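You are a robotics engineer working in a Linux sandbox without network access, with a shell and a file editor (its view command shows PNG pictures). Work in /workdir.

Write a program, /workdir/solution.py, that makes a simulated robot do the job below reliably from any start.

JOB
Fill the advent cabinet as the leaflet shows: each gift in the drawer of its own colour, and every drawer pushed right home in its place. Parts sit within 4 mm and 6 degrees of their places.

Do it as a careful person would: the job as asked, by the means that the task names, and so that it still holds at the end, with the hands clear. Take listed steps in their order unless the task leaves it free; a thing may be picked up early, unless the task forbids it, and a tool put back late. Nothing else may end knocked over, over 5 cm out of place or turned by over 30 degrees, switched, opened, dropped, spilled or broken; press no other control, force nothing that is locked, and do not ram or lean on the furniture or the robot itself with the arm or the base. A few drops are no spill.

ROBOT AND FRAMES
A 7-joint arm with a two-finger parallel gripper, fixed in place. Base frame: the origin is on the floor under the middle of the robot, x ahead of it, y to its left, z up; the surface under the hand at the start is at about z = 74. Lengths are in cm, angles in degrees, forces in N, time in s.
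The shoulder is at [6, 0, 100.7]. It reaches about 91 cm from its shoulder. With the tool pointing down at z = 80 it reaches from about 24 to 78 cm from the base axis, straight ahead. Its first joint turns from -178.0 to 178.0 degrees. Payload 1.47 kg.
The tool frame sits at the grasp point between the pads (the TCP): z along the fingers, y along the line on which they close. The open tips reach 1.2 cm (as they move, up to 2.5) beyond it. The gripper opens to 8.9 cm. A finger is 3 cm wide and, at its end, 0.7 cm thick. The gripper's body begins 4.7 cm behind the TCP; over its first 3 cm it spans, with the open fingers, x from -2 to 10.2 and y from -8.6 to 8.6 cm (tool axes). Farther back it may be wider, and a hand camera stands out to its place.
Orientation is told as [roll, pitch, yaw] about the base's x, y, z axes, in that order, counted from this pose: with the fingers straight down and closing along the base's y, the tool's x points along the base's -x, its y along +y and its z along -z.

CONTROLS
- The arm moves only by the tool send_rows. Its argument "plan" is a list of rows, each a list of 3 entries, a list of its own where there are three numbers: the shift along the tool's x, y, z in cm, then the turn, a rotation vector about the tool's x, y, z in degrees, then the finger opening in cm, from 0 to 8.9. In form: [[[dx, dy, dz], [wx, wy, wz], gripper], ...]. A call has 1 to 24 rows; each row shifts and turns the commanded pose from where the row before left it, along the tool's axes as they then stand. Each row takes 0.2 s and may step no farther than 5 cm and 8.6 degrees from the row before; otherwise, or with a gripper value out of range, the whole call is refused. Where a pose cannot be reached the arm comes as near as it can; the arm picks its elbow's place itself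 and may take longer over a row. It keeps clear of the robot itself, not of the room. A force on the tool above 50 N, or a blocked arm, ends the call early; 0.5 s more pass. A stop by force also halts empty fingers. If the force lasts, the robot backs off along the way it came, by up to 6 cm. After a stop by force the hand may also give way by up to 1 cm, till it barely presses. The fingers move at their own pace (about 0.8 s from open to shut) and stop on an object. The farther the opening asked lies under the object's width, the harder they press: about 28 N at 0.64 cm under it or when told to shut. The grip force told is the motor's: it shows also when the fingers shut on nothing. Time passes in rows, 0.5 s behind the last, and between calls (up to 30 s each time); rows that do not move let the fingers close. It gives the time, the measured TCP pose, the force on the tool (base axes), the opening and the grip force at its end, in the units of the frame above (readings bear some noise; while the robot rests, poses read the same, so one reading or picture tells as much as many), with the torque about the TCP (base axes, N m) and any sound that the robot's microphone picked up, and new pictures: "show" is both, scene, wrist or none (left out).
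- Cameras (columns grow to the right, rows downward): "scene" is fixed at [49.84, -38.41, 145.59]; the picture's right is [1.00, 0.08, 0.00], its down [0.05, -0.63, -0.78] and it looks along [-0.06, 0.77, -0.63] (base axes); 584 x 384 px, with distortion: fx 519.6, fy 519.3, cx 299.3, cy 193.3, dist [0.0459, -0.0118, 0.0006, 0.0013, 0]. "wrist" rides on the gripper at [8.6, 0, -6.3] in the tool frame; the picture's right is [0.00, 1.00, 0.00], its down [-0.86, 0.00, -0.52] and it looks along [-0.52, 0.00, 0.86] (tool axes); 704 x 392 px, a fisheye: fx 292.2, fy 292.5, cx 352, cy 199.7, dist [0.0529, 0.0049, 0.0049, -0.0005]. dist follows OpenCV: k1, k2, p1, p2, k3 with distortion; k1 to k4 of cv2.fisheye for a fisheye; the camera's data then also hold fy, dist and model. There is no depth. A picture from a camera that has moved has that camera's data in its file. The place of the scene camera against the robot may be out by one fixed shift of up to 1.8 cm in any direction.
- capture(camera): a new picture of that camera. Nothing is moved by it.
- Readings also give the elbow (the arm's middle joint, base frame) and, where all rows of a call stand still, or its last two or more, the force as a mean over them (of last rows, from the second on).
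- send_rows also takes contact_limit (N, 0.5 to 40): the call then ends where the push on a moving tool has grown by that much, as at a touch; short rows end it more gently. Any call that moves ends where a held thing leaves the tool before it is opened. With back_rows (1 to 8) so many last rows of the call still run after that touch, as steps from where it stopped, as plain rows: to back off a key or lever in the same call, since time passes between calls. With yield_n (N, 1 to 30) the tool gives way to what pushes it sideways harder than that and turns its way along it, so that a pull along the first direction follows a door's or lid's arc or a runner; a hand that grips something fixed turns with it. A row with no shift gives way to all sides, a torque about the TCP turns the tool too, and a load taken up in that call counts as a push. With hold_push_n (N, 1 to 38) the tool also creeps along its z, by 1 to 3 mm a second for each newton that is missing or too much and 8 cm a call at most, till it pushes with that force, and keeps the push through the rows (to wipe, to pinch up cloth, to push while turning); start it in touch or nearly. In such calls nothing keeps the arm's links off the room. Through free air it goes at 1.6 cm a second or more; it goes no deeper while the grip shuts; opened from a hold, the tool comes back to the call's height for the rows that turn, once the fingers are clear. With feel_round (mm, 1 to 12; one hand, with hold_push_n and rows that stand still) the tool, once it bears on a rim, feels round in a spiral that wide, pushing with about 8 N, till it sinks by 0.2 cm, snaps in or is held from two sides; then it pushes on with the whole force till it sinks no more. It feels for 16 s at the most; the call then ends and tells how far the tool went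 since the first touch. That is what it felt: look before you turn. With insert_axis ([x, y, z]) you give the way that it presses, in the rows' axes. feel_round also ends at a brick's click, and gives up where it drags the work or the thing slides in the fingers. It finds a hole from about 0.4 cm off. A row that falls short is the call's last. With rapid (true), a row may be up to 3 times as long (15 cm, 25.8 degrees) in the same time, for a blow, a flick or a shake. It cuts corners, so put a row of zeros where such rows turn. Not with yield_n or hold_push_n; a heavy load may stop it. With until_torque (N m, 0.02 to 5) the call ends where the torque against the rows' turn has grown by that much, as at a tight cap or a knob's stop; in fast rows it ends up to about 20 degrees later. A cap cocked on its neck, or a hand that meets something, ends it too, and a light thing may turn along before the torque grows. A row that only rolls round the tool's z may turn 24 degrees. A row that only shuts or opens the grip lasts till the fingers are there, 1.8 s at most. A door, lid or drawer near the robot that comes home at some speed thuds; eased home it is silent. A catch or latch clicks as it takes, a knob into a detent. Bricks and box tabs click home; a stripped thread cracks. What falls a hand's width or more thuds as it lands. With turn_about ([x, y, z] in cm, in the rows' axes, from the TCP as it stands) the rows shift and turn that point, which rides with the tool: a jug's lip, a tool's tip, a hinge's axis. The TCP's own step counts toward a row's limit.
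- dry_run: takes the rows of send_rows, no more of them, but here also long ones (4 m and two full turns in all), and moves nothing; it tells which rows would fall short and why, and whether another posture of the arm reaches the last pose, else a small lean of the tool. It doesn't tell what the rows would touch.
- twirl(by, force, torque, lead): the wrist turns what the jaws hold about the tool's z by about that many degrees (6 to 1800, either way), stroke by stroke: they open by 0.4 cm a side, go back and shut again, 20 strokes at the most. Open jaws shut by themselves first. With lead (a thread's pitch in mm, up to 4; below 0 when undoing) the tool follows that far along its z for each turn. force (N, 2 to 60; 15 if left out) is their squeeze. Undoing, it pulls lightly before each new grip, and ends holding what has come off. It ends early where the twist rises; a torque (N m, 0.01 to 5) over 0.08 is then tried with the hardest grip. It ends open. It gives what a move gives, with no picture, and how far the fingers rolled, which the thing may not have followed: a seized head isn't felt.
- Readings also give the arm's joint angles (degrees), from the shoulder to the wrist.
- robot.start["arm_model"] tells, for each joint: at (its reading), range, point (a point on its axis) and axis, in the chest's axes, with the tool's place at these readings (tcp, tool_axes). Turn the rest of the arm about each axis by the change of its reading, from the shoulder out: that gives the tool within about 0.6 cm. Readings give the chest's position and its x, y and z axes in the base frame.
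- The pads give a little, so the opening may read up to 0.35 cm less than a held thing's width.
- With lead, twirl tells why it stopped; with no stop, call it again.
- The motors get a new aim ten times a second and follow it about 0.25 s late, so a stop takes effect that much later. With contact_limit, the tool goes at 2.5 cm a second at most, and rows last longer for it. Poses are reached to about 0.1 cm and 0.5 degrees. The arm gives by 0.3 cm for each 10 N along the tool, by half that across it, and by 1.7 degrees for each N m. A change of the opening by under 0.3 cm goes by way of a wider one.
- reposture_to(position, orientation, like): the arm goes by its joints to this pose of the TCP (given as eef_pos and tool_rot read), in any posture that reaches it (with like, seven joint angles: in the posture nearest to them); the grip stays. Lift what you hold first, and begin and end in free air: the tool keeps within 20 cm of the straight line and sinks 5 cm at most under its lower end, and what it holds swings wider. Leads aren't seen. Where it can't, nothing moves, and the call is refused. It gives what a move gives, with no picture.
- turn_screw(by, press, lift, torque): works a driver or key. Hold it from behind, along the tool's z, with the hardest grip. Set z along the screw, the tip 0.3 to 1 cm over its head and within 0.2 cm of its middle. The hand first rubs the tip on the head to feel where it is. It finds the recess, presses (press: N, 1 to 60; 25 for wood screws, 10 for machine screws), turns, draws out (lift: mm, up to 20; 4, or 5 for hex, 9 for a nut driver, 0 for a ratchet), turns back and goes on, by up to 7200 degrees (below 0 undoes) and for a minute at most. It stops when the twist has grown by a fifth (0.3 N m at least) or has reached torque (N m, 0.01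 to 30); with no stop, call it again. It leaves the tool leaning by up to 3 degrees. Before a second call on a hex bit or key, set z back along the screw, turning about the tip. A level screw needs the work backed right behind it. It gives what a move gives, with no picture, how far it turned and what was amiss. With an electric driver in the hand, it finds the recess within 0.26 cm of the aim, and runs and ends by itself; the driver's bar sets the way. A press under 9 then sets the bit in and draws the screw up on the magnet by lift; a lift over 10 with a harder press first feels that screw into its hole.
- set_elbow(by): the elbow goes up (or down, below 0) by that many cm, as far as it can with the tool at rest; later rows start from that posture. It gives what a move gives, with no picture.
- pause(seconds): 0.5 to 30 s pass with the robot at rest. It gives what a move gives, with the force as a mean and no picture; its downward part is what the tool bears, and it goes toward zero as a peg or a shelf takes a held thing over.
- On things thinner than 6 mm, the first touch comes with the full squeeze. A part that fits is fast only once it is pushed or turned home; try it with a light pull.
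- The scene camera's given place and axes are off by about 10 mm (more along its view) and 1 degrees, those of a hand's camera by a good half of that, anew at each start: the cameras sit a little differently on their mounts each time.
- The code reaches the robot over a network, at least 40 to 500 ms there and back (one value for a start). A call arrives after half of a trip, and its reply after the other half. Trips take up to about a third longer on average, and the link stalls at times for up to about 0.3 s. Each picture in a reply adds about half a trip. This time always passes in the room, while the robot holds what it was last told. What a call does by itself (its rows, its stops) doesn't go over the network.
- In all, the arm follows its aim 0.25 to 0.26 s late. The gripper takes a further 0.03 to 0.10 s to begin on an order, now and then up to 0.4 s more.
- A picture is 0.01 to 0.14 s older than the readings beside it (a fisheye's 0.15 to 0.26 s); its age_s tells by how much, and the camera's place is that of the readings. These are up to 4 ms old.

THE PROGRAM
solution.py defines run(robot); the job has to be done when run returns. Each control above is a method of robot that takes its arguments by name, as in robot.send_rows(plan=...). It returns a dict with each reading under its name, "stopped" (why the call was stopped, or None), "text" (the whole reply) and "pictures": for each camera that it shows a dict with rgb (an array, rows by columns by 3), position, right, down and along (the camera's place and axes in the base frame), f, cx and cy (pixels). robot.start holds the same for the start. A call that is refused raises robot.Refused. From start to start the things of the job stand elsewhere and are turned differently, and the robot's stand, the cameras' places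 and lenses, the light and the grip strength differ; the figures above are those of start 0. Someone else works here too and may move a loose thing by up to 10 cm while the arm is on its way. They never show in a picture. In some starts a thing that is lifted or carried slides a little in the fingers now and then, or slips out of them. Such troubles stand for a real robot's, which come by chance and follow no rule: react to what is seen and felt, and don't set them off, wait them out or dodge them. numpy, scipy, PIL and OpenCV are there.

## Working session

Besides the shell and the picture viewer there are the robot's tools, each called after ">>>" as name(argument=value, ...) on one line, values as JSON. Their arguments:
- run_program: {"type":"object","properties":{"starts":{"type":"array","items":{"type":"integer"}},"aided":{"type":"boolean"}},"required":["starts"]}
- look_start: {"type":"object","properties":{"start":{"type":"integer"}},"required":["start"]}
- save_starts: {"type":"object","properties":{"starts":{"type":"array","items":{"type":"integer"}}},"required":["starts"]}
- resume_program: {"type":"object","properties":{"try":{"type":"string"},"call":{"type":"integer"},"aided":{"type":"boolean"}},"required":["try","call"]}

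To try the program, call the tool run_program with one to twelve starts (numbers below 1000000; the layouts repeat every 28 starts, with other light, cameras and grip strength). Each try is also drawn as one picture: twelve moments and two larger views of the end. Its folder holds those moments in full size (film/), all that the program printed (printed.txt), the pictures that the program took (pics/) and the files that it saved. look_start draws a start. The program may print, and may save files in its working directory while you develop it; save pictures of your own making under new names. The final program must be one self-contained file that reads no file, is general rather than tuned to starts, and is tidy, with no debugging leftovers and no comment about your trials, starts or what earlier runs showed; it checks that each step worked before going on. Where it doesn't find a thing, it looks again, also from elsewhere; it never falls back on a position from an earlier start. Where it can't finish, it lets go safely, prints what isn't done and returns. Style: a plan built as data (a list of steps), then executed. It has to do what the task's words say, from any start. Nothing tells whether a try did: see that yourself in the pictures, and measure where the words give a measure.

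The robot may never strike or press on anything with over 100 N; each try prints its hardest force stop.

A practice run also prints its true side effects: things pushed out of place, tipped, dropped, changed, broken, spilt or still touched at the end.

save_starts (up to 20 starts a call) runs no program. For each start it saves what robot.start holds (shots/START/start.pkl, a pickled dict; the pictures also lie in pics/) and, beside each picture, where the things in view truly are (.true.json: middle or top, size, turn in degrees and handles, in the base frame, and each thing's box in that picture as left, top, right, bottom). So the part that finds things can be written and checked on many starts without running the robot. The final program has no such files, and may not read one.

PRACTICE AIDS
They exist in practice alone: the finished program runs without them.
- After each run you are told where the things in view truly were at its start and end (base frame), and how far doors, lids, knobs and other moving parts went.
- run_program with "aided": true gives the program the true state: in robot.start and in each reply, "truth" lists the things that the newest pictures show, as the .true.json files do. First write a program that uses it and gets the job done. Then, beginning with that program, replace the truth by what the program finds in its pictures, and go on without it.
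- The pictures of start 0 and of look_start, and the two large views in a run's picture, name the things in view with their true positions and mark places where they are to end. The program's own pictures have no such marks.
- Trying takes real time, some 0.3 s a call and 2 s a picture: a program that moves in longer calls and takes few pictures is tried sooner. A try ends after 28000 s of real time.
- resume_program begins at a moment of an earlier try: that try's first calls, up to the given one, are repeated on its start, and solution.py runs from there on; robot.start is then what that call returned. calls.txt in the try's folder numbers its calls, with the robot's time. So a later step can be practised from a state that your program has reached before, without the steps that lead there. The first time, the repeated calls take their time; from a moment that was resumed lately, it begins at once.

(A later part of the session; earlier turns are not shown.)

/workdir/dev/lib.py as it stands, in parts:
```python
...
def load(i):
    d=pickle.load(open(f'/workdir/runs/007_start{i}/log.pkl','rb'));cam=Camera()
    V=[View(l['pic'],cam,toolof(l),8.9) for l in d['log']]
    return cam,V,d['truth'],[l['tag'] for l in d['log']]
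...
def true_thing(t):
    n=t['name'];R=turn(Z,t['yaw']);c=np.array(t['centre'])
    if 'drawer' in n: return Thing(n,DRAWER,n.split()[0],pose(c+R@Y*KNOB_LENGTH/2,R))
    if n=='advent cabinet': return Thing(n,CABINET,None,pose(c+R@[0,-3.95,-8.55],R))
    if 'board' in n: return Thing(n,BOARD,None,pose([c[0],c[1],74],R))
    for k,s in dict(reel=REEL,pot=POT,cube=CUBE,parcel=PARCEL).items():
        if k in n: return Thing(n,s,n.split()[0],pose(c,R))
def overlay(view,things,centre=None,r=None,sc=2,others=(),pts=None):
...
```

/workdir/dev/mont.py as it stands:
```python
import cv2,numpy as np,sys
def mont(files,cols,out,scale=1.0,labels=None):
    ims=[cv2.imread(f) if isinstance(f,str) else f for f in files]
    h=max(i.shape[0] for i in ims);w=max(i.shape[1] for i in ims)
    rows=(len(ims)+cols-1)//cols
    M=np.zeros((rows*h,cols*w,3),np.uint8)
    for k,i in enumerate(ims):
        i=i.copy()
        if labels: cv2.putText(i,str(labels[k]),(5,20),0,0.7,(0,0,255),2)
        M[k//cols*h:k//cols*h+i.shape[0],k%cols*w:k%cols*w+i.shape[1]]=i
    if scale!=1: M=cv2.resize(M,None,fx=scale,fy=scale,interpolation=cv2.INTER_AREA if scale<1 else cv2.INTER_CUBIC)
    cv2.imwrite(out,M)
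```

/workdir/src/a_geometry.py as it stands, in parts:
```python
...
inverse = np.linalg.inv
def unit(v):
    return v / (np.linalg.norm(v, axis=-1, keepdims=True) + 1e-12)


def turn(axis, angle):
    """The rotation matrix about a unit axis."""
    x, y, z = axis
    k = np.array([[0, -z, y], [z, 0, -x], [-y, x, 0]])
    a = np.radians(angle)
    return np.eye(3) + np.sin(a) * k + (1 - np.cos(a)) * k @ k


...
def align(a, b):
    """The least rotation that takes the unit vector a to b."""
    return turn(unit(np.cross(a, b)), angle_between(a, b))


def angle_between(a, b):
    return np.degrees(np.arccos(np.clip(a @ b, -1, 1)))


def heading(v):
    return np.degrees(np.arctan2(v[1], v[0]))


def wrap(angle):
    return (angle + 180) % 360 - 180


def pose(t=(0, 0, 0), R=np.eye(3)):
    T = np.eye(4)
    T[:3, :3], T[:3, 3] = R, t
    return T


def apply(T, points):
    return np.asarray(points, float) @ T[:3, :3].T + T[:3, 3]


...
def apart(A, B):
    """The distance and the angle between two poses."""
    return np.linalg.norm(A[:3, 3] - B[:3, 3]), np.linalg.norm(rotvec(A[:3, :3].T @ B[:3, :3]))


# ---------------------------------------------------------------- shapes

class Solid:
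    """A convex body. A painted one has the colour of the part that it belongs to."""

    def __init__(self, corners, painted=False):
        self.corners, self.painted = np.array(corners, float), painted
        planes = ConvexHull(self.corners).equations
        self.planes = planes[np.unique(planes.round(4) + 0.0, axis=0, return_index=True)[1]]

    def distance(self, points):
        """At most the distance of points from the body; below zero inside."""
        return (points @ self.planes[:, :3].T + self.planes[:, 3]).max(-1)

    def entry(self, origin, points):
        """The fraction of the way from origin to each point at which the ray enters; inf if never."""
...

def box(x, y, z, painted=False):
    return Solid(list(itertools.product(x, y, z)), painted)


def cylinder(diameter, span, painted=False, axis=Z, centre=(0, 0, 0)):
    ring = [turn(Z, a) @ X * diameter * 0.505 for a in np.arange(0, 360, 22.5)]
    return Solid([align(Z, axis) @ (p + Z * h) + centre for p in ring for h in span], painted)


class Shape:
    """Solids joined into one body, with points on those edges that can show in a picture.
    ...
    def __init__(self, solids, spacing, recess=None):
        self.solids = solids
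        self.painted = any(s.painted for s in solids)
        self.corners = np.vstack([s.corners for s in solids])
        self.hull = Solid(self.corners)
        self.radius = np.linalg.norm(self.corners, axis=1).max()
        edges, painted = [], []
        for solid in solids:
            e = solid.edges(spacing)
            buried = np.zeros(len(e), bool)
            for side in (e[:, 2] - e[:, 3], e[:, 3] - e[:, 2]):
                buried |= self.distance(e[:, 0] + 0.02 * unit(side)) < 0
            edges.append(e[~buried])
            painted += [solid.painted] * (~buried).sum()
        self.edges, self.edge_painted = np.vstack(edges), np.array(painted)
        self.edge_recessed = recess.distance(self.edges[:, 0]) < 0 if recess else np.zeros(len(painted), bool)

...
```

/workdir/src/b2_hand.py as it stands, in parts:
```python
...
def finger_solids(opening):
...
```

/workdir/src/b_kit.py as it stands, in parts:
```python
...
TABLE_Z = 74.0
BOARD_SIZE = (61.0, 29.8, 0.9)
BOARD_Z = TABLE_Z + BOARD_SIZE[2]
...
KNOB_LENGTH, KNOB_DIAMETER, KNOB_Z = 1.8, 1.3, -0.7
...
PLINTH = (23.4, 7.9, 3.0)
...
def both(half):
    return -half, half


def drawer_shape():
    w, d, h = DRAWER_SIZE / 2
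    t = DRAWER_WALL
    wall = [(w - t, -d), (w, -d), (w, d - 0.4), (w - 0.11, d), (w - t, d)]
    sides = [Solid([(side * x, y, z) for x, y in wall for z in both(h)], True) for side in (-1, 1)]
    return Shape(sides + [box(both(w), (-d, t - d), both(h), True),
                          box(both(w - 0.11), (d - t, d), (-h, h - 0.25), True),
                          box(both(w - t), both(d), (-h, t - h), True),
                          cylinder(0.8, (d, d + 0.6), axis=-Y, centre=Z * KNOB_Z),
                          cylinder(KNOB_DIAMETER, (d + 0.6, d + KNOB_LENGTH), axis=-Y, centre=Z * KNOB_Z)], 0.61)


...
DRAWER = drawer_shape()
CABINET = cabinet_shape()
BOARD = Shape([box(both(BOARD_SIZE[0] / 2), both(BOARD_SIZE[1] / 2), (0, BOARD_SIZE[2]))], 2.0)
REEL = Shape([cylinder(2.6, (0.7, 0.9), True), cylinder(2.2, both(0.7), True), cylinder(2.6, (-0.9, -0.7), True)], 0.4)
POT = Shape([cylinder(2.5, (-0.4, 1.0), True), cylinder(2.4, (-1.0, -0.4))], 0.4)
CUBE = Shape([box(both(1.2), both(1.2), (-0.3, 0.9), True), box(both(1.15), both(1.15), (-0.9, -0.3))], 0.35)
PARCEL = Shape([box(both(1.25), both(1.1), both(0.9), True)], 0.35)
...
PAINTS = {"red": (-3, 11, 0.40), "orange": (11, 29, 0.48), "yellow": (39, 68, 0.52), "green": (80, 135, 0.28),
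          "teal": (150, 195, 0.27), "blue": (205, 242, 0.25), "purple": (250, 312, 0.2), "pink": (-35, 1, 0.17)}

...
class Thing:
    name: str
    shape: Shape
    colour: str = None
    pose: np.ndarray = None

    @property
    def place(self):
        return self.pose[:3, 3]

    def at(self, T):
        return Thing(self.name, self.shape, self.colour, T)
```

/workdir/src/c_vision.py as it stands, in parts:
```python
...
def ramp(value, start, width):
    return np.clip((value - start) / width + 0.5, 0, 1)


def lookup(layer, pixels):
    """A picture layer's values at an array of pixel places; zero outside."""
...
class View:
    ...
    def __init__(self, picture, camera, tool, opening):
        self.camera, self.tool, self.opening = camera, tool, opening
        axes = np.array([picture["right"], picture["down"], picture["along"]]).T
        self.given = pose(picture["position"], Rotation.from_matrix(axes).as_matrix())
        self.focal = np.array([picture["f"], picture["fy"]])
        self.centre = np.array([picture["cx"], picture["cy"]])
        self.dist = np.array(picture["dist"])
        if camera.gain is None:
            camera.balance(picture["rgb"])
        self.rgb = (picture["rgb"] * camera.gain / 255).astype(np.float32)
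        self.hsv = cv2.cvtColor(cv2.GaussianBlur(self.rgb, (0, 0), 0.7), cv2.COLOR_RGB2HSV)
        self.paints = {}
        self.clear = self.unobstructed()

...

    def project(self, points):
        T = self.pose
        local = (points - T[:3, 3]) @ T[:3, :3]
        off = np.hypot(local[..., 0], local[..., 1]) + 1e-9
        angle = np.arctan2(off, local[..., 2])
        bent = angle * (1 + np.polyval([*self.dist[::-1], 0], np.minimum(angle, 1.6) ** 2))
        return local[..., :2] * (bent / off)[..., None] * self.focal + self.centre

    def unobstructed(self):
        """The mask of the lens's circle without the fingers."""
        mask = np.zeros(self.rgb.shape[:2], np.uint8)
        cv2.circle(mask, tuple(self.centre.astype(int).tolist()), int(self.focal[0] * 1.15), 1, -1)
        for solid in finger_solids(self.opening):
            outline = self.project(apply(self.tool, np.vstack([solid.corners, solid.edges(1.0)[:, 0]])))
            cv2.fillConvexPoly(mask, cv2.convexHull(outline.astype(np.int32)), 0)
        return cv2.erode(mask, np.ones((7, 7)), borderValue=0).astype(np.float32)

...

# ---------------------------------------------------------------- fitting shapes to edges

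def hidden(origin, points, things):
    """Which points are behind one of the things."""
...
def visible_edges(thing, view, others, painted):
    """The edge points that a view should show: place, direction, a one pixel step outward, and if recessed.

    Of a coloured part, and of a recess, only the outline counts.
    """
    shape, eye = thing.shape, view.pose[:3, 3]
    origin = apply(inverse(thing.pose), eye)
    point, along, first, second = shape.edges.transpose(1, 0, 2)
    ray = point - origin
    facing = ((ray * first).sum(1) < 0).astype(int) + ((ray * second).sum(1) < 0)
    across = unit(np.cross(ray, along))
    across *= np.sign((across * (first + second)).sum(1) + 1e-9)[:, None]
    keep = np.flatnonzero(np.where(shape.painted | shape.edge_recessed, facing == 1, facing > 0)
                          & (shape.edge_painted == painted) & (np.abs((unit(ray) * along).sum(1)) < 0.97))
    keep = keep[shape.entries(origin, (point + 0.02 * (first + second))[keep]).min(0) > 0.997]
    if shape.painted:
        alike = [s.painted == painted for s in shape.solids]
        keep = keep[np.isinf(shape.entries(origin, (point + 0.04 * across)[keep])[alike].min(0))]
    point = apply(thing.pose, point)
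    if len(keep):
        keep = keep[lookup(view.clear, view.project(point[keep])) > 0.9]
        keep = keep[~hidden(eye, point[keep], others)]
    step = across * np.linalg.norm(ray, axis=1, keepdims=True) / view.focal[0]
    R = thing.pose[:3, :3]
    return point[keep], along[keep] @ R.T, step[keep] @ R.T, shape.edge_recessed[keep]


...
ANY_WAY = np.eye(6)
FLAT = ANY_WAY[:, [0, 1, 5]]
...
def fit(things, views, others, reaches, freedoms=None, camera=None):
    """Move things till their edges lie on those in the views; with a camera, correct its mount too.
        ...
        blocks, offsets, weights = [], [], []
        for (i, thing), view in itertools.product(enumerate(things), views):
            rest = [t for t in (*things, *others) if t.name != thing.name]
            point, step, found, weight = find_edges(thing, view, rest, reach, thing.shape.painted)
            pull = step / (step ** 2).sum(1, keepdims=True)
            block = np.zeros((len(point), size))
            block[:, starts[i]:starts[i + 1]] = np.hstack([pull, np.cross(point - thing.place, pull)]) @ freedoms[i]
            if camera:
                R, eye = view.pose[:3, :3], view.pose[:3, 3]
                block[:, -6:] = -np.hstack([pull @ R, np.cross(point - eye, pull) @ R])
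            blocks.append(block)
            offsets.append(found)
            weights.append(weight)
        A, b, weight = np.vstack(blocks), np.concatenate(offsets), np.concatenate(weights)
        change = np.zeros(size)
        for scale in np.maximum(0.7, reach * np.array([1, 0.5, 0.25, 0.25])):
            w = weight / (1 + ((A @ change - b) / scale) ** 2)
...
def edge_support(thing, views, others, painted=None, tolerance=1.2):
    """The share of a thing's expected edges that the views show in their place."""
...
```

View /workdir/dev/t.png

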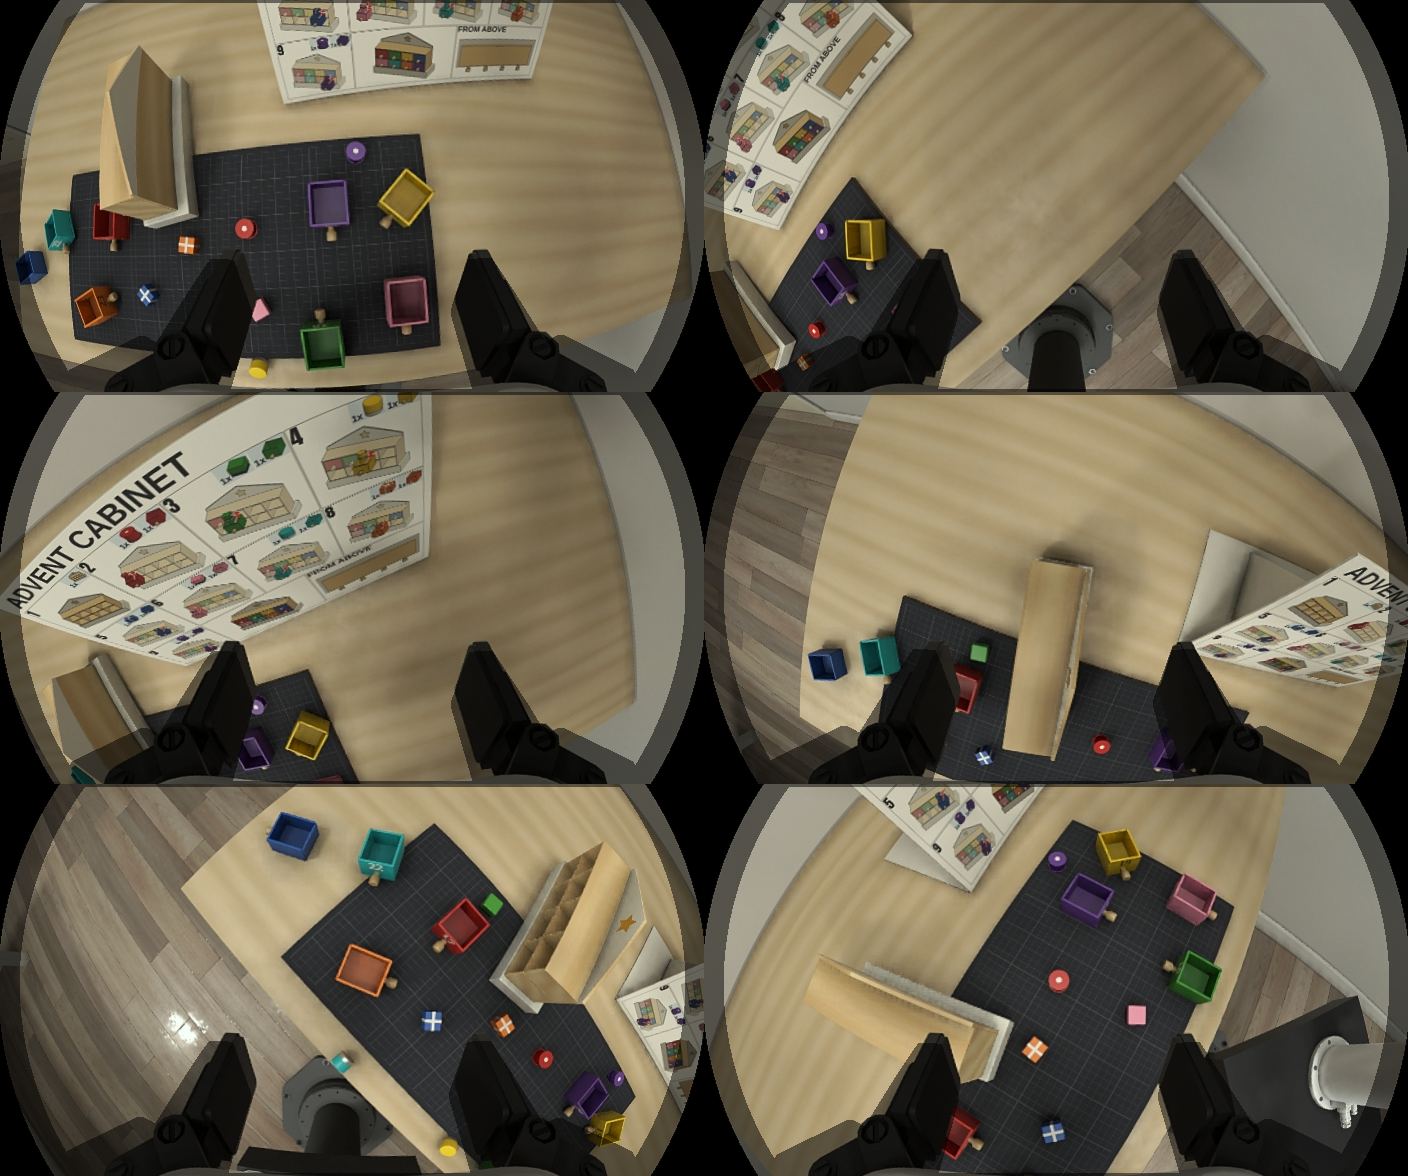

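```bash
cd /workdir && python - <<'E'
s=open('src/a_geometry.py').read()
s=s.replace('''    """A convex body. A painted one has the colour of the part that it belongs to."""

    def __init__(self, corners, painted=False):
        self.corners, self.painted = np.array(corners, float), painted
''','''    """A convex body. Its finish is PAINT where it has the colour of the part that it belongs to."""

    def __init__(self, corners, finish=None):
        self.corners, self.finish, self.painted = np.array(corners, float), finish, finish == PAINT
''').replace('''# ---------------------------------------------------------------- shapes

class''','''# ---------------------------------------------------------------- shapes

PAINT = "paint"


class''').replace('''def box(x, y, z, painted=False):
    return Solid(list(itertools.product(x, y, z)), painted)''','''def box(x, y, z, finish=None):
    return Solid(list(itertools.product(x, y, z)), finish)''').replace("span, painted=False, axis","span, finish=None, axis").replace("for h in span], painted)","for h in span], finish)")
s=s.replace('''        self.radius = np.linalg''','''        self.outline = np.vstack([self.corners, self.hull.edges(2.0)[:, 0]])
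        self.radius = np.linalg''')
open('src/a_geometry.py','w').write(s)
s=open('src/b_kit.py').read()
s=s.replace(', True)',', PAINT)').replace('(61.0, 29.8, 0.9)','(62.0, 30.0, 0.9)')
s=s.replace('cylinder(0.8, (d, d + 0.6), axis=-Y, centre=Z * KNOB_Z)','cylinder(0.8, (d, d + 0.6), "wood", -Y, Z * KNOB_Z)').replace('(d + 0.6, d + KNOB_LENGTH), axis=-Y, centre=Z * KNOB_Z)','(d + 0.6, d + KNOB_LENGTH), "wood", -Y, Z * KNOB_Z)')
s=s.replace('cylinder(2.4, (-1.0, -0.4))','cylinder(2.4, (-1.0, -0.4), "silver")').replace('(-0.9, -0.3))]','(-0.9, -0.3), "black")]')
s=s.replace('REEL = ','''LEAFLET = Shape([Solid([(x, y + t, z) for x in both(21) for y, z in ((0, 0), (12.5, 26.6)) for t in (0, 0.3)])], 2.0)
REEL = ''',1)
open('src/b_kit.py','w').write(s)
s=open('src/c_vision.py').read()
a=s.index('    def unobstructed');b=s.index('# ---------------------------------------------------------------- fitting')
s=s[:a]+'''    def cover(self, mask, points):
        """Clear the convex outline of the points out of a mask."""
        cv2.fillConvexPoly(mask, cv2.convexHull(self.project(points).round().astype(np.int32)), 0)

    def mask_fingers(self):
        """Work out the lens's circle without the fingers."""
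        mask = np.zeros(self.rgb.shape[:2], np.float32)
        cv2.circle(mask, tuple(self.centre.astype(int).tolist()), int(self.focal[0] * 1.15), 1, -1)
        for solid in finger_solids(self.opening):
            self.cover(mask, apply(self.tool, np.vstack([solid.corners, solid.edges(1.0)[:, 0]])))
        self.clear = cv2.erode(mask, np.ones((7, 7)), borderValue=0)

    def clear_of(self, things):
        mask = self.clear.copy()
        for thing in things:
            self.cover(mask, apply(thing.pose, thing.shape.outline))
        return cv2.erode(mask, np.ones((5, 5)))

    def paint(self, colour):
        """How well each pixel has this colour, from 0 to 1."""
        if colour not in self.paints:
            hue, saturation, value = cv2.split(self.hsv)
            if colour == "black":
                match = ramp(-value, -0.13, 0.1)
            elif colour == "silver":
                match = ramp(-saturation, -0.25, 0.1) * ramp(value, 0.35, 0.15)
            else:
                low, high, least = PAINTS[colour]
                off = np.abs(wrap(hue - (low + high) / 2))
                match = ramp(-off, (low - high) / 2, 4) * ramp(saturation, least, 0.1) * ramp(saturation * value, 0.05, 0.04)
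            self.paints[colour] = match
        return self.paints[colour]


'''+s[b:]
s=s.replace("self.clear = self.unobstructed()","self.mask_fingers()")
s=s.replace('''    def project(self''','''    @property
    def eye(self):
        return self.pose[:3, 3]

    def project(self''').replace("shape, eye = thing.shape, view.pose[:3, 3]","shape, eye = thing.shape, view.eye").replace("R, eye = view.pose[:3, :3], view.pose[:3, 3]","R, eye = view.pose[:3, :3], view.eye")
s+='''
DISC = np.array([(x, y, 0) for x in np.linspace(-1, 1, 23) for y in np.linspace(-1, 1, 23) if x * x + y * y <= 1])


def overlap(part, views, others):
    """Compare a part's expected silhouette with its colour in the views.

    Gives the overlap over the union, how well its knob or base matches, and the number of views' worth seen.
    """
    shape, back = part.shape, inverse(part.pose)
    others = [t for t in others if t.name != part.name]
    common = union = trim = trim_area = seen = 0
    for view in views:
        points = part.place + 1.15 * shape.radius * DISC @ align(Z, unit(part.place - view.eye)).T
        pixels = view.project(points)
        entries = shape.entries(apply(back, view.eye), apply(back, points))
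        hit = np.isfinite(entries.min(0))
        painted = hit & np.array([s.painted for s in shape.solids])[entries.argmin(0)]
        rays = points - view.eye
        free = lookup(view.clear, pixels) > 0.9
        free &= ~hidden(view.eye, view.eye + rays * np.where(hit, entries.min(0), 1)[:, None], others)
        free &= painted | ~hidden(view.eye, view.eye + 1.5 * rays, [t for t in others if t.colour == part.colour])
        paint = lookup(view.paint(part.colour), pixels)
        if shape is PARCEL:
            paint = np.where(painted, np.maximum(paint, 0.9 * lookup(view.paint("silver"), pixels)), paint)
        weight = (30 / np.linalg.norm(part.place - view.eye)) ** 2
        common += weight * (paint * painted)[free].sum()
        union += weight * np.maximum(paint, painted)[free].sum()
        seen += (painted & free).sum() / max(1, painted.sum())
        if not shape.solids[-1].painted:
            trimmed = free & hit & ~painted
            trim += weight * (lookup(view.paint(shape.solids[-1].finish), pixels)[trimmed] - 0.5).sum()
            trim_area += weight * trimmed.sum()
    return common / (union + 1), trim / (trim_area + 10), seen
'''
open('src/c_vision.py','w').write(s)
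s=open('src/b_kit.py').read()
s=s.replace('"pink": (-35, 1, 0.17)}','"pink": (-35, 1, 0.17),\n          "wood": (22, 46, 0.2)}')
open('src/b_kit.py','w').write(s)
E
cat > src/d_search.py <<'E'
# ---------------------------------------------------------------- searching the table

GRID_STEP = 0.5
GRID = np.dstack(np.meshgrid(np.arange(-35, 110, GRID_STEP), np.arange(-50, 110, GRID_STEP)))


def level(z):
    return np.dstack([GRID, np.full(GRID.shape[:2], z)])


def edge_map(views, z):
    """The edges that the views agree on at one height, as the cosine and sine of their doubled direction."""
    total, count = 0, 0.5
    for view in views:
        pixels = view.project(level(z))
        rgb = cv2.GaussianBlur(np.sqrt(lookup(cv2.GaussianBlur(view.rgb, (0, 0), 1.5), pixels)), (0, 0), 0.6)
        seen = cv2.erode(lookup(view.clear, pixels), np.ones((5, 5)))[..., None]
        dy, dx = np.gradient(rgb, axis=(0, 1))
        doubled = np.dstack([(dy * dy - dx * dx).sum(2), -2 * (dx * dy).sum(2)])
        total = total + seen * doubled / (np.linalg.norm(doubled, axis=2, keepdims=True) + 0.002)
        count = count + seen
    return cv2.GaussianBlur(total / count, (0, 0), 1.0)


def likely_poses(shape, views, z, count):
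    """Upright poses at which the level edges that a shape shows from above are best seen."""
    point, along, first, second = shape.edges.transpose(1, 0, 2)
    open_above = np.isinf(shape.entries(Z * 1e4, point + 0.03 * (first + second)).min(0).clip(1) * 1.0) | (
        shape.entries(Z * 1e4, point + 0.03 * (first + second)).min(0) > 1)
    keep = (np.abs(along[:, 2]) < 0.01) & (np.maximum(first[:, 2], second[:, 2]) > 0.3) & open_above
    layers = [(edge_map(views, z + h), keep & (point[:, 2].round(1) == h)) for h in np.unique(point[keep, 2].round(1))]
    half = int(np.linalg.norm(point[:, :2], axis=1).max() / GRID_STEP) + 1
    found = []
    for yaw in np.arange(0, 360, 4):
        cells = (point @ turn(Z, yaw).T / GRID_STEP).round().astype(int) + half
        doubled = 2 * (np.arctan2(along[:, 1], along[:, 0]) + np.radians(yaw))
        score = 1
        for edges, members in layers:
            response = 0
            for channel, wave in enumerate((np.cos, np.sin)):
                kernel = np.zeros((2 * half + 1, 2 * half + 1), np.float32)
                np.add.at(kernel, (cells[members, 1], cells[members, 0]), wave(doubled[members]) / members.sum())
                response = response + cv2.filter2D(edges[..., channel], -1, kernel)
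            score = score * response.clip(0)
        found.append((score.max(), pose((*GRID.reshape(-1, 2)[score.argmax()], z), turn(Z, yaw))))
    poses = []
    for _, T in sorted(found, key=lambda f: -f[0]):
        if all(distance > 3 or angle > 15 for distance, angle in (apart(T, other) for other in poses)):
            poses.append(T)
    return poses[:count]


def find_large(thing, views, others, z, freedom):
    """The best fitting pose of the board, the cabinet or the leaflet, and the share of its edges seen."""
    options = [thing.at(T) for T in likely_poses(thing.shape, views, z, 5)]
    for option in options:
        fit([option], views, others, [10, 7], [FLAT])
        fit([option], views, others, [7, 5, 3], [freedom])
    return max(((edge_support(o, views, others, tolerance=2), o.pose) for o in options), key=lambda o: o[0])


def find_blob(part, views, others):
    """Where most of the views show a patch of a part's colour and size, and how well it is filled."""
    total, count = 0, 0.1
    for view in views:
        pixels = view.project(level(BOARD_Z + 0.8))
        covering = [t for t in others if t.shape in (CABINET, LEAFLET) or t.colour == part.colour]
        seen = lookup(view.clear_of(covering), pixels) * (30 / np.linalg.norm(level(BOARD_Z) - view.eye, axis=2)) ** 3
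        total, count = total + seen * lookup(view.paint(part.colour), pixels), count + seen
    votes = (total / count).astype(np.float32)
    fill = cv2.GaussianBlur(votes, (0, 0), 3.2 if part.shape is DRAWER else 1.4)
    if part.shape is not DRAWER:
        fill -= 0.7 * cv2.GaussianBlur(votes, (0, 0), 4.5)
    return GRID.reshape(-1, 2)[fill.argmax()], fill.max()
E
cat > dev/t2.py <<'E'
from lib import *
for i in eval(sys.argv[1]):
    cam,V,T,tags=load(i);V=V[:6];t0=time.time()
    b=Thing('board',BOARD);s,b.pose=find_large(b,V,[],TABLE_Z,FLAT)
    fit([b],V,[],[10,7,4,3],[FLAT],cam)
    for v in V:v.mask_fingers()
    t1=time.time()
    c=Thing('cab',CABINET);sc,c.pose=find_large(c,V,[],BOARD_Z,ANY_WAY)
    t2=time.time()
    l=Thing('leaflet',LEAFLET);sl,l.pose=find_large(l,V,[c],TABLE_Z,FLAT)
    tc=true_thing(T['advent cabinet'])
    print(i,'board %.2f'%s,b.place[:2],round(heading(b.pose[:3,0]),1),'cab %.2f'%sc,c.place-tc.place,round(wrap(heading(c.pose[:3,0])-heading(tc.pose[:3,0])),1),round(angle_between(c.pose[:3,2],Z),1),T['advent cabinet']['tilt'],'leaf %.2f'%sl,l.place[:2],round(heading(l.pose[:3,0])),'t %.1f %.1f %.1f'%(t1-t0,t2-t1,time.time()-t2))
mont([overlay(v,[b,c,l],sc=1) for v in (V[0],V[2],V[3],V[5])],2,'t.png')
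E
cd dev; sed -i 's/pose(c+R@\[0,-3.95,-8.55\],R)/pose(c+R@[0,-3.8,-8.55],R)/' lib.py; python t2.py SS
```

```text
0 board 0.71 [29.98 47.21] -45.0 cab 0.64 [-28.87 -10.46  -0.43] 179.0 2.7 0 leaf 0.66 [17.89 30.96] -45 t 4.3 24.0 5.3
1 board 0.73 [49.6  17.08] -90.0 cab 0.57 [-18.    35.07   0.51] -144.1 0.6 4 leaf 0.61 [ 72.45 -19.76] 86 t 3.4 19.6 4.6
3 board 0.68 [26.19 21.56] 44.9 cab 0.68 [-25.95 -15.69   0.24] 79.1 2.3 3 leaf 0.56 [10.61 37.99] -49 t 3.2 18.0 4.1
4 board 0.80 [33.72 44.1 ] 179.7 cab 0.63 [-3.53 -1.85  0.23] 170.5 1.2 0 leaf 0.56 [51.5  29.01] 0 t 2.5 18.2 5.0
5 board 0.71 [40.73 43.39] -45.0 cab 0.70 [-10.01 -25.56  -0.09] -82.3 2.2 1 leaf 0.60 [61.21 20.72] 40 t 3.2 17.2 4.5
6 board 0.70 [33.6  36.48] -45.0 cab 0.57 [-29.36   4.64   1.08] -17.9 4.1 1 leaf 0.59 [75.22 28.  ] -36 t 2.7 19.7 5.1
7 board 0.75 [30.04 39.88] -45.0 cab 0.66 [-34.68  14.18  -0.09] 176.2 1.2 1 leaf 0.61 [72.25 32.6 ] 135 t 3.3 19.4 4.2
8 board 0.56 [49.02 29.  ] 135.0 cab 0.92 [-0.25 -0.27  0.1 ] -0.2 2.6 3 leaf 0.54 [51.09 48.77] 134 t 3.9 18.7 4.9
9 board 0.71 [47.82 22.43] 135.1 cab 0.68 [ -6.22 -20.3   -0.1 ] -1.5 1.5 0 leaf 0.61 [48.46 32.04] 132 t 3.7 19.6 5.1
10 board 0.72 [47.79 29.24] 135.0 cab 0.61 [-21.27  -6.59   0.16] -8.1 0.3 0 leaf 0.60 [23.58 25.1 ] -45 t 3.4 18.4 4.4
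11 board 0.67 [33.51 50.65] -45.0 cab 0.60 [ -8.81 -25.19   0.08] 43.6 3.4 2 leaf 0.60 [25.16 37.63] -45 t 3.0 20.3 4.3
12 board 0.75 [54.82 15.13] -45.0 cab 0.71 [-12.14 -15.21  -0.58] -0.4 1.8 0 leaf 0.68 [43.11  5.42] -45 t 2.6 15.5 3.9
```

```bash
cd /workdir/dev && cat > t3.py <<'E'
from lib import *
ims=[]
for i in (0,3,9):
    cam,V,T,tags=load(i);V=V[:6]
    D=[true_thing(t) for n,t in T.items() if 'drawer' in n and t['tilt']==0];fit(D,V,[],[12,8,5,3],[FLAT]*len(D),cam)
    for z in (77.9,86.8):
        e=edge_map(V,z);ims.append(cv2.cvtColor((np.linalg.norm(e,axis=2).clip(0,1)*255).astype(np.uint8),cv2.COLOR_GRAY2BGR))
    for z in (76.9,88):
        tot=0;n=.3
        for v in V:
            px=v.project(level(z));s=lookup(v.clear,px);tot=tot+s*lookup(v.paint('silver'),px);n=n+s
        ims.append(cv2.cvtColor((tot/n*255).astype(np.uint8),cv2.COLOR_GRAY2BGR))
mont([m[::-1] for m in ims],4,'t.png',1.1)
E
python t3.py
```

```text
(no output)
```

View /workdir/dev/t.png

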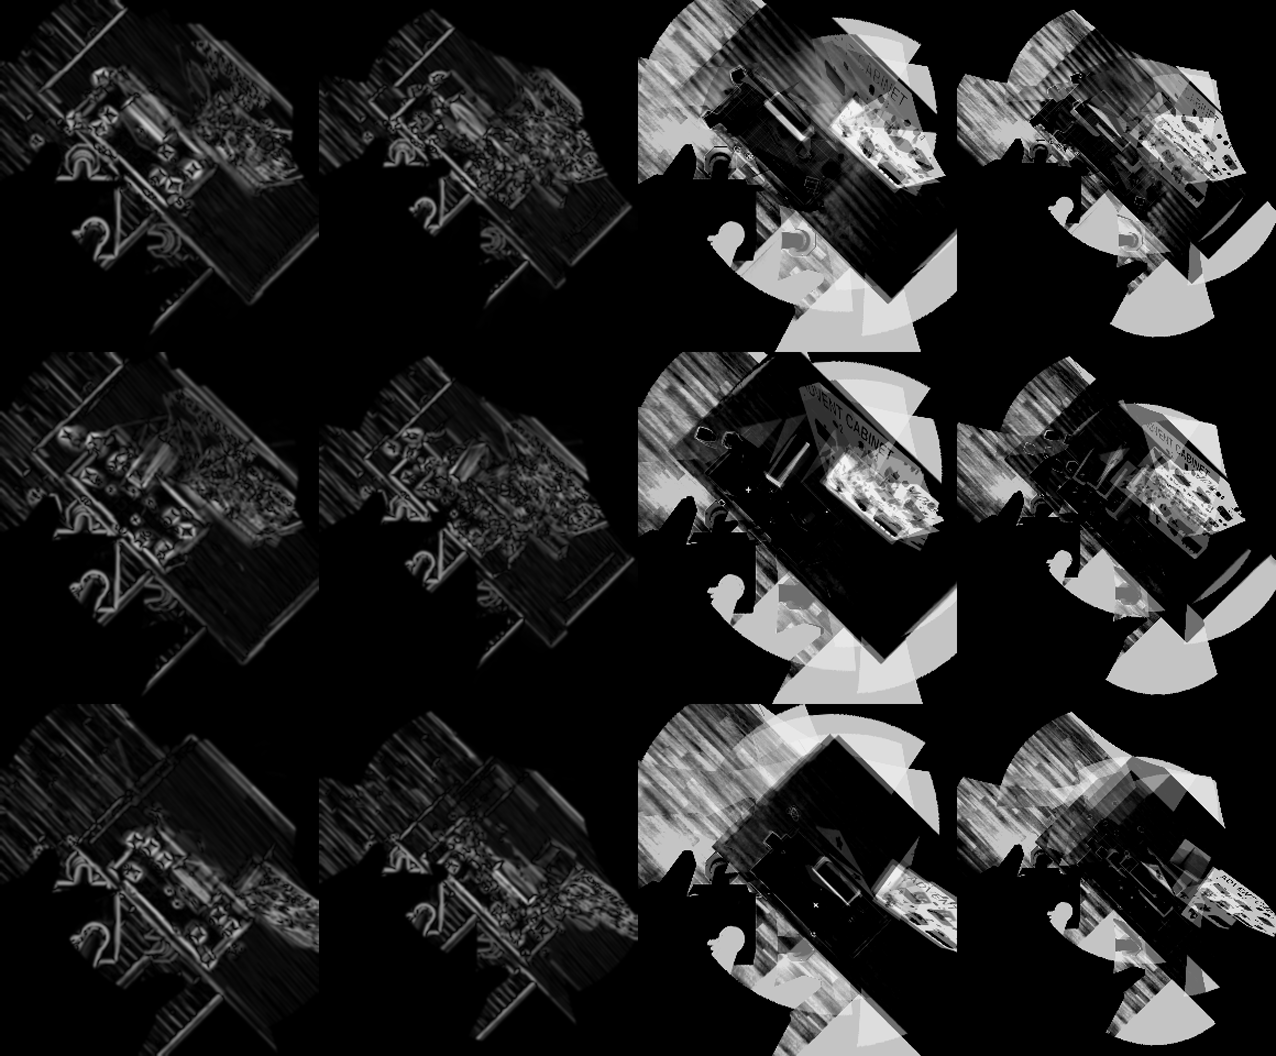

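```bash
cd /workdir && python - <<'E'
s=open('src/c_vision.py').read()
s=s.replace('''            elif colour == "silver":
                match = ramp(-saturation, -0.25, 0.1) * ramp(value, 0.35, 0.15)
''','''            elif colour == "dark":
                match = ramp(-saturation, -0.3, 0.15) * ramp(-value, -0.38, 0.15)
            elif colour == "white":
                match = ramp(-saturation, -0.2, 0.2) * ramp(value, 0.36, 0.15)
            elif colour == "print":
                lines = ramp(cv2.morphologyEx(value, cv2.MORPH_BLACKHAT, np.ones((7, 7))), 0.12, 0.08)
                match = (5 * cv2.blur(lines, (25, 25))).clip(0, 1) * ramp(cv2.blur(self.paint("white"), (35, 35)), 0.3, 0.3)
''').replace('"silver"','"white"')
open('src/c_vision.py','w').write(s)
s=open('src/b_kit.py').read().replace('"silver"','"white"');open('src/b_kit.py','w').write(s)
E
cat > src/d_search.py <<'E'
# ---------------------------------------------------------------- searching the table

GRID_STEP, GRID_HALF, GRID_MIDDLE = 0.5, 160, np.array([40.0, 35.0])
GRID = np.dstack(np.meshgrid(*[np.arange(-GRID_HALF, GRID_HALF + 1) * GRID_STEP] * 2)) + GRID_MIDDLE


def votes(colour, z, views, covering=()):
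    """For each place of the grid at one height, the share of the views that show a colour there."""
    points = np.dstack([GRID, np.full(GRID.shape[:2], z)])
    total, count = 0, 0.1
    for view in views:
        pixels = view.project(points)
        seen = lookup(view.clear_of(covering), pixels) * (35 / np.linalg.norm(points - view.eye, axis=2)) ** 2
        total, count = total + seen * lookup(view.paint(colour), pixels), count + seen
    return (total / count).astype(np.float32)


def rim(colour, z, x, y, bands):
    """Signs along the four sides of a rectangle; a band is its distance outward from and to, and its weight."""
    return [(colour, z, [(x, (y[0] - b, y[0] - a), w) for a, b, w in bands]),
            (colour, z, [(x, (y[1] + a, y[1] + b), w) for a, b, w in bands]),
            (colour, z, [((x[0] - b, x[0] - a), y, w) for a, b, w in bands]),
            (colour, z, [((x[1] + a, x[1] + b), y, w) for a, b, w in bands])]


# A large thing is told by signs: a colour at a height, and weighted patches where it should or shouldn't be.
SIGNS = {
    BOARD: rim("dark", TABLE_Z + 0.9, both(BOARD_SIZE[0] / 2), both(BOARD_SIZE[1] / 2), [(-4, 0, 1), (0, 4, -1)]),
    CABINET: rim("white", BOARD_Z + 1.8, both(PLINTH[0] / 2), (0, PLINTH[1]), [(-3, -1.5, -0.6), (-1, 1, 1), (2, 4, -0.6)])
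    + [("wood", BOARD_Z + 9, [(both(9), (1, 5), 0.5)])],
    LEAFLET: [("white", TABLE_Z + 1, [(both(20), (0.5, 3), 1), (both(20), (-4, -1), -1)]),
              ("white", TABLE_Z + 1, [((-20, -17), (0.5, 6), 1), ((-25, -22), (0.5, 6), -1)]),
              ("white", TABLE_Z + 1, [((17, 20), (0.5, 6), 1), ((22, 25), (0.5, 6), -1)]),
              ("print", TABLE_Z + 12, [(both(20), (3, 9), 3)])]}


def likely_poses(shape, views, others, z, count):
    """Upright poses at which the signs of a large thing are best met."""
    maps = {key: votes(*key, views, others) for key in {sign[:2] for sign in SIGNS[shape]}}
    size, found = GRID.shape[:2], []
    for yaw in np.arange(0, 360, 3.0):
        spin = cv2.getRotationMatrix2D((GRID_HALF, GRID_HALF), yaw, 1)
        sums = {key: np.pad(cv2.integral(cv2.warpAffine(m, spin, size), sdepth=cv2.CV_32F), 80, "edge")
                for key, m in maps.items()}
        score = 0
        for colour, height, patches in SIGNS[shape]:
            contrast = 0
            for x, y, weight in patches:
                (x0, x1), (y0, y1) = (np.array([x, y]) / GRID_STEP).round().astype(int) + [80, 81]
                a, b, c, d = (sums[colour, height][j:j + size[0], i:i + size[1]] for j in (y0, y1) for i in (x0, x1))
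                contrast = contrast + (a - b - c + d) * np.float32(weight / ((x1 - x0) * (y1 - y0)))
            score = score + np.sqrt(contrast.clip(0) + 0.03)
        offset = GRID.reshape(-1, 2)[score.argmax()] - GRID_MIDDLE
        found.append((score.max(), pose((*GRID_MIDDLE, z), turn(Z, yaw)) @ pose((*offset, 0))))
    poses = []
    for _, T in sorted(found, key=lambda f: -f[0]):
        if all(distance > 3 or angle > 15 for distance, angle in (apart(T, other) for other in poses)):
            poses.append(T)
    return poses[:count]


def find_large(thing, views, others, z, freedom, count):
    """The share of its edges seen, and the pose, at the best fit of the board, the cabinet or the leaflet."""
    options = [thing.at(T) for T in likely_poses(thing.shape, views, others, z, count)]
    for option in options:
        fit([option], views, others, [9, 6], [FLAT])
        fit([option], views, others, [6, 4], [freedom])
    return max(((edge_support(o, views, others), o.pose) for o in options), key=lambda o: o[0])


def find_blob(part, views, others):
    """Where the views best agree on a patch of a part's colour and size, and how well it is filled."""
    covering = [t for t in others if t.shape in (CABINET, LEAFLET) or t.colour == part.colour]
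    seen = votes(part.colour, BOARD_Z + 0.8, views, covering)
    fill = cv2.GaussianBlur(seen, (0, 0), 3.2 if part.shape is DRAWER else 1.4)
    if part.shape is not DRAWER:
        fill -= 0.7 * cv2.GaussianBlur(seen, (0, 0), 4.5)
    return GRID.reshape(-1, 2)[fill.argmax()], fill.max()
E
cd dev; sed -i 's/TABLE_Z,FLAT)$/TABLE_Z,FLAT,1)/; s/BOARD_Z,ANY_WAY)/BOARD_Z,ANY_WAY,3)/' t2.py; python t2.py SS
```

```text
0 board 0.56 [29.98 47.21] 135.0 cab 0.56 [-4.25 -3.97  0.08] 179.5 1.5 0 leaf 0.55 [68.44 37.98] -44 t 1.0 1.6 1.2
1 board 0.56 [49.6  17.08] 90.0 cab 0.87 [-0.39  0.09  0.27] 0.2 3.6 4 leaf 0.55 [ 75.41 -16.61] -80 t 1.0 1.6 1.2
3 board 0.52 [26.61 43.57] 135.0 cab 0.87 [-0.22 -0.29  0.13] 0.3 3.2 3 leaf 0.63 [66.05 37.31] -41 t 1.0 1.8 1.4
4 board 0.66 [33.72 44.1 ] -0.3 cab 0.83 [ 0.06 -0.13  0.04] -0.2 0.2 0 leaf 0.72 [69.66 65.19] 0 t 1.2 2.2 1.7
5 board 0.56 [40.73 43.39] 135.0 cab 0.79 [-0.05 -0.18  0.13] 0.4 0.7 1 leaf 0.63 [76.21 32.76] -44 t 1.3 2.3 1.4
6 board 0.56 [33.6  36.48] -45.0 cab 0.78 [-0.11 -0.1   0.18] 0.3 1.2 1 leaf 0.32 [78.74 44.49] -180 t 1.2 2.0 1.4
7 board 0.61 [30.04 39.88] -45.0 cab 0.84 [-0.11 -0.16  0.15] -0.3 0.9 1 leaf 0.56 [70.34 34.57] -43 t 1.3 2.2 1.6
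8 board 0.43 [49.02 29.  ] 135.0 cab 0.85 [-0.24 -0.27  0.12] -0.2 2.5 3 leaf 0.36 [93.91 31.42] 145 t 1.4 2.0 1.5
9 board 0.56 [47.82 22.43] 135.1 cab 0.85 [0.06 0.15 0.08] 0.0 0.1 0 leaf 0.36 [101.22  26.54] 154 t 1.3 2.2 1.7
10 board 0.54 [47.79 29.24] 135.0 cab 0.83 [ 0.05 -0.12  0.08] -0.0 0.4 0 leaf 0.31 [94.41 33.36] 148 t 1.7 2.7 2.0
11 board 0.51 [33.51 50.65] -45.0 cab 0.81 [-0.24 -0.14  0.25] -0.1 1.7 2 leaf 0.54 [74.08 39.15] -46 t 1.7 2.5 1.5
12 board 0.61 [54.78 15.08] -45.0 cab 0.84 [ 0.03 -0.11  0.29] 0.1 0.5 0 leaf 0.67 [93.56  7.97] -34 t 1.6 2.3 1.7
```

```bash
cd /workdir/dev && cat > t4.py <<'E'
from lib import *
from scipy.optimize import minimize
S=[]
for i,p in ((3,(66.05,37.31,-41)),(4,(69.66,65.19,0)),(5,(76.21,32.76,-44)),(12,(93.56,7.97,-34))):
    cam,V,T,tags=load(i);V=V[:6]
    D=[true_thing(t) for n,t in T.items() if 'drawer' in n and t['tilt']==0];fit(D,V,[],[12,8,5,3],[FLAT]*len(D),cam)
    S.append((V,Thing('l',LEAFLET,None,pose((*p[:2],74),turn(Z,p[2])))))
def mk(w,y,z,z0): return Shape([Solid([(x,yy+t,zz) for x in both(w) for yy,zz in ((0,z0),(y,z)) for t in (0,.3)])],2.0)
best=[]
for w in (20,21,22):
  for y,z in ((12.5,26.6),(10,26.6),(8,26.6),(10,28),(8,28),(10,25),(12.5,25)):
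    s=[]
    for V,l in S:
        l=l.at(l.pose.copy());l.shape=mk(w,y,z,0.3);fit([l],V,[],[9,6,4],[FLAT]);s.append(edge_support(l,V,[]))
    best.append((np.mean(s).round(2),w,y,z,np.array(s)))
for b in sorted(best,key=lambda b:-b[0])[:5]:print(b)
b=max(best,key=lambda b:b[0]);V,l=S[0];l.shape=mk(*b[1:4],.3);fit([l],V,[],[9,6,4],[FLAT])
mont([overlay(v,[l],sc=1) for v in (V[2],V[3])],2,'t.png')
E
python t4.py
```

```text
(np.float64(0.72), 20, 12.5, 25, array([0.73, 0.72, 0.72, 0.69]))
(np.float64(0.71), 21, 12.5, 25, array([0.73, 0.77, 0.71, 0.63]))
(np.float64(0.69), 20, 12.5, 26.6, array([0.71, 0.73, 0.7 , 0.62]))
(np.float64(0.69), 21, 12.5, 26.6, array([0.7 , 0.77, 0.68, 0.62]))
(np.float64(0.69), 22, 12.5, 25, array([0.68, 0.74, 0.68, 0.65]))
```

View /workdir/dev/t.png

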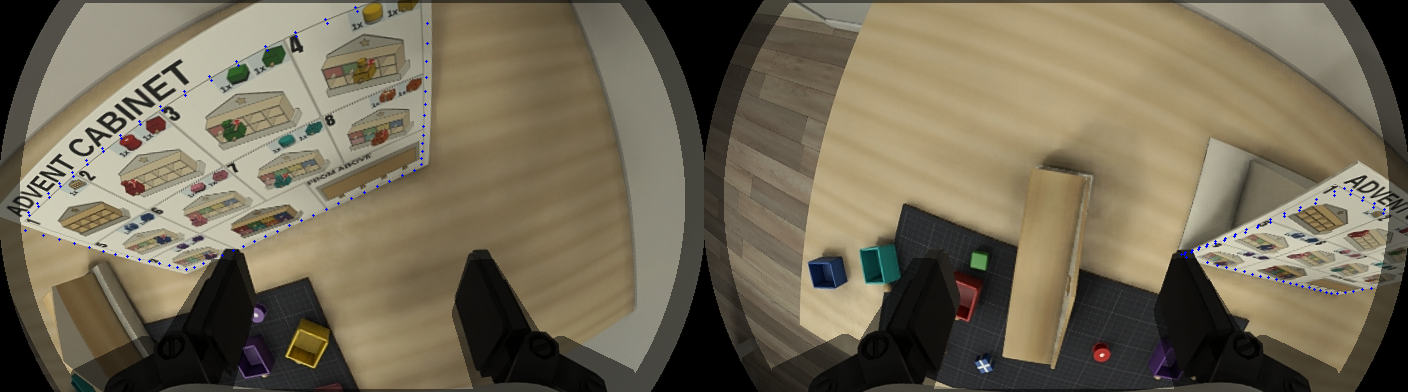

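```bash
cd /workdir/dev && cat > t4.py <<'E'
from lib import *
from scipy.optimize import least_squares
cam,V,T,tags=load(3);V=V[:6]
D=[true_thing(t) for n,t in T.items() if 'drawer' in n and t['tilt']==0];fit(D,V,[],[12,8,5,3],[FLAT]*len(D),cam)
def tri(obs):
    r=least_squares(lambda p:np.concatenate([V[i].project(p)-u for i,u in obs]),[60,40,80.]);return r.x,r.fun
tl=tri([(2,(7,214)),(3,(654,162))]);bl=tri([(0,(284,103)),(3,(478,253)),(1,(78,229)),(5,(268,106))]);br=tri([(0,(532,78)),(2,(428,165)),(1,(208,35))])
print(tl,bl,br,np.linalg.norm(bl[0]-br[0]));x=unit(br[0]-bl[0]);d=tl[0]-bl[0];print(d@x,d@np.cross(Z,x),d[2],heading(x))
E
python t4.py
```

```text
(array([60.21, 61.45, 99.75]), array([-4.15, -4.73, -3.18,  4.16])) (array([50.48, 50.64, 74.2 ]), array([ 2.49, -0.45, -3.78,  1.93, -1.61, -2.07, -1.14, -0.05])) (array([81.79, 23.41, 74.79]), array([-0.48,  0.17,  0.63, -0.08, -0.37,  0.07])) 41.494925439732235
0.6113159057686444 14.545458752072182 25.554126766485126 -41.0113777750824
```

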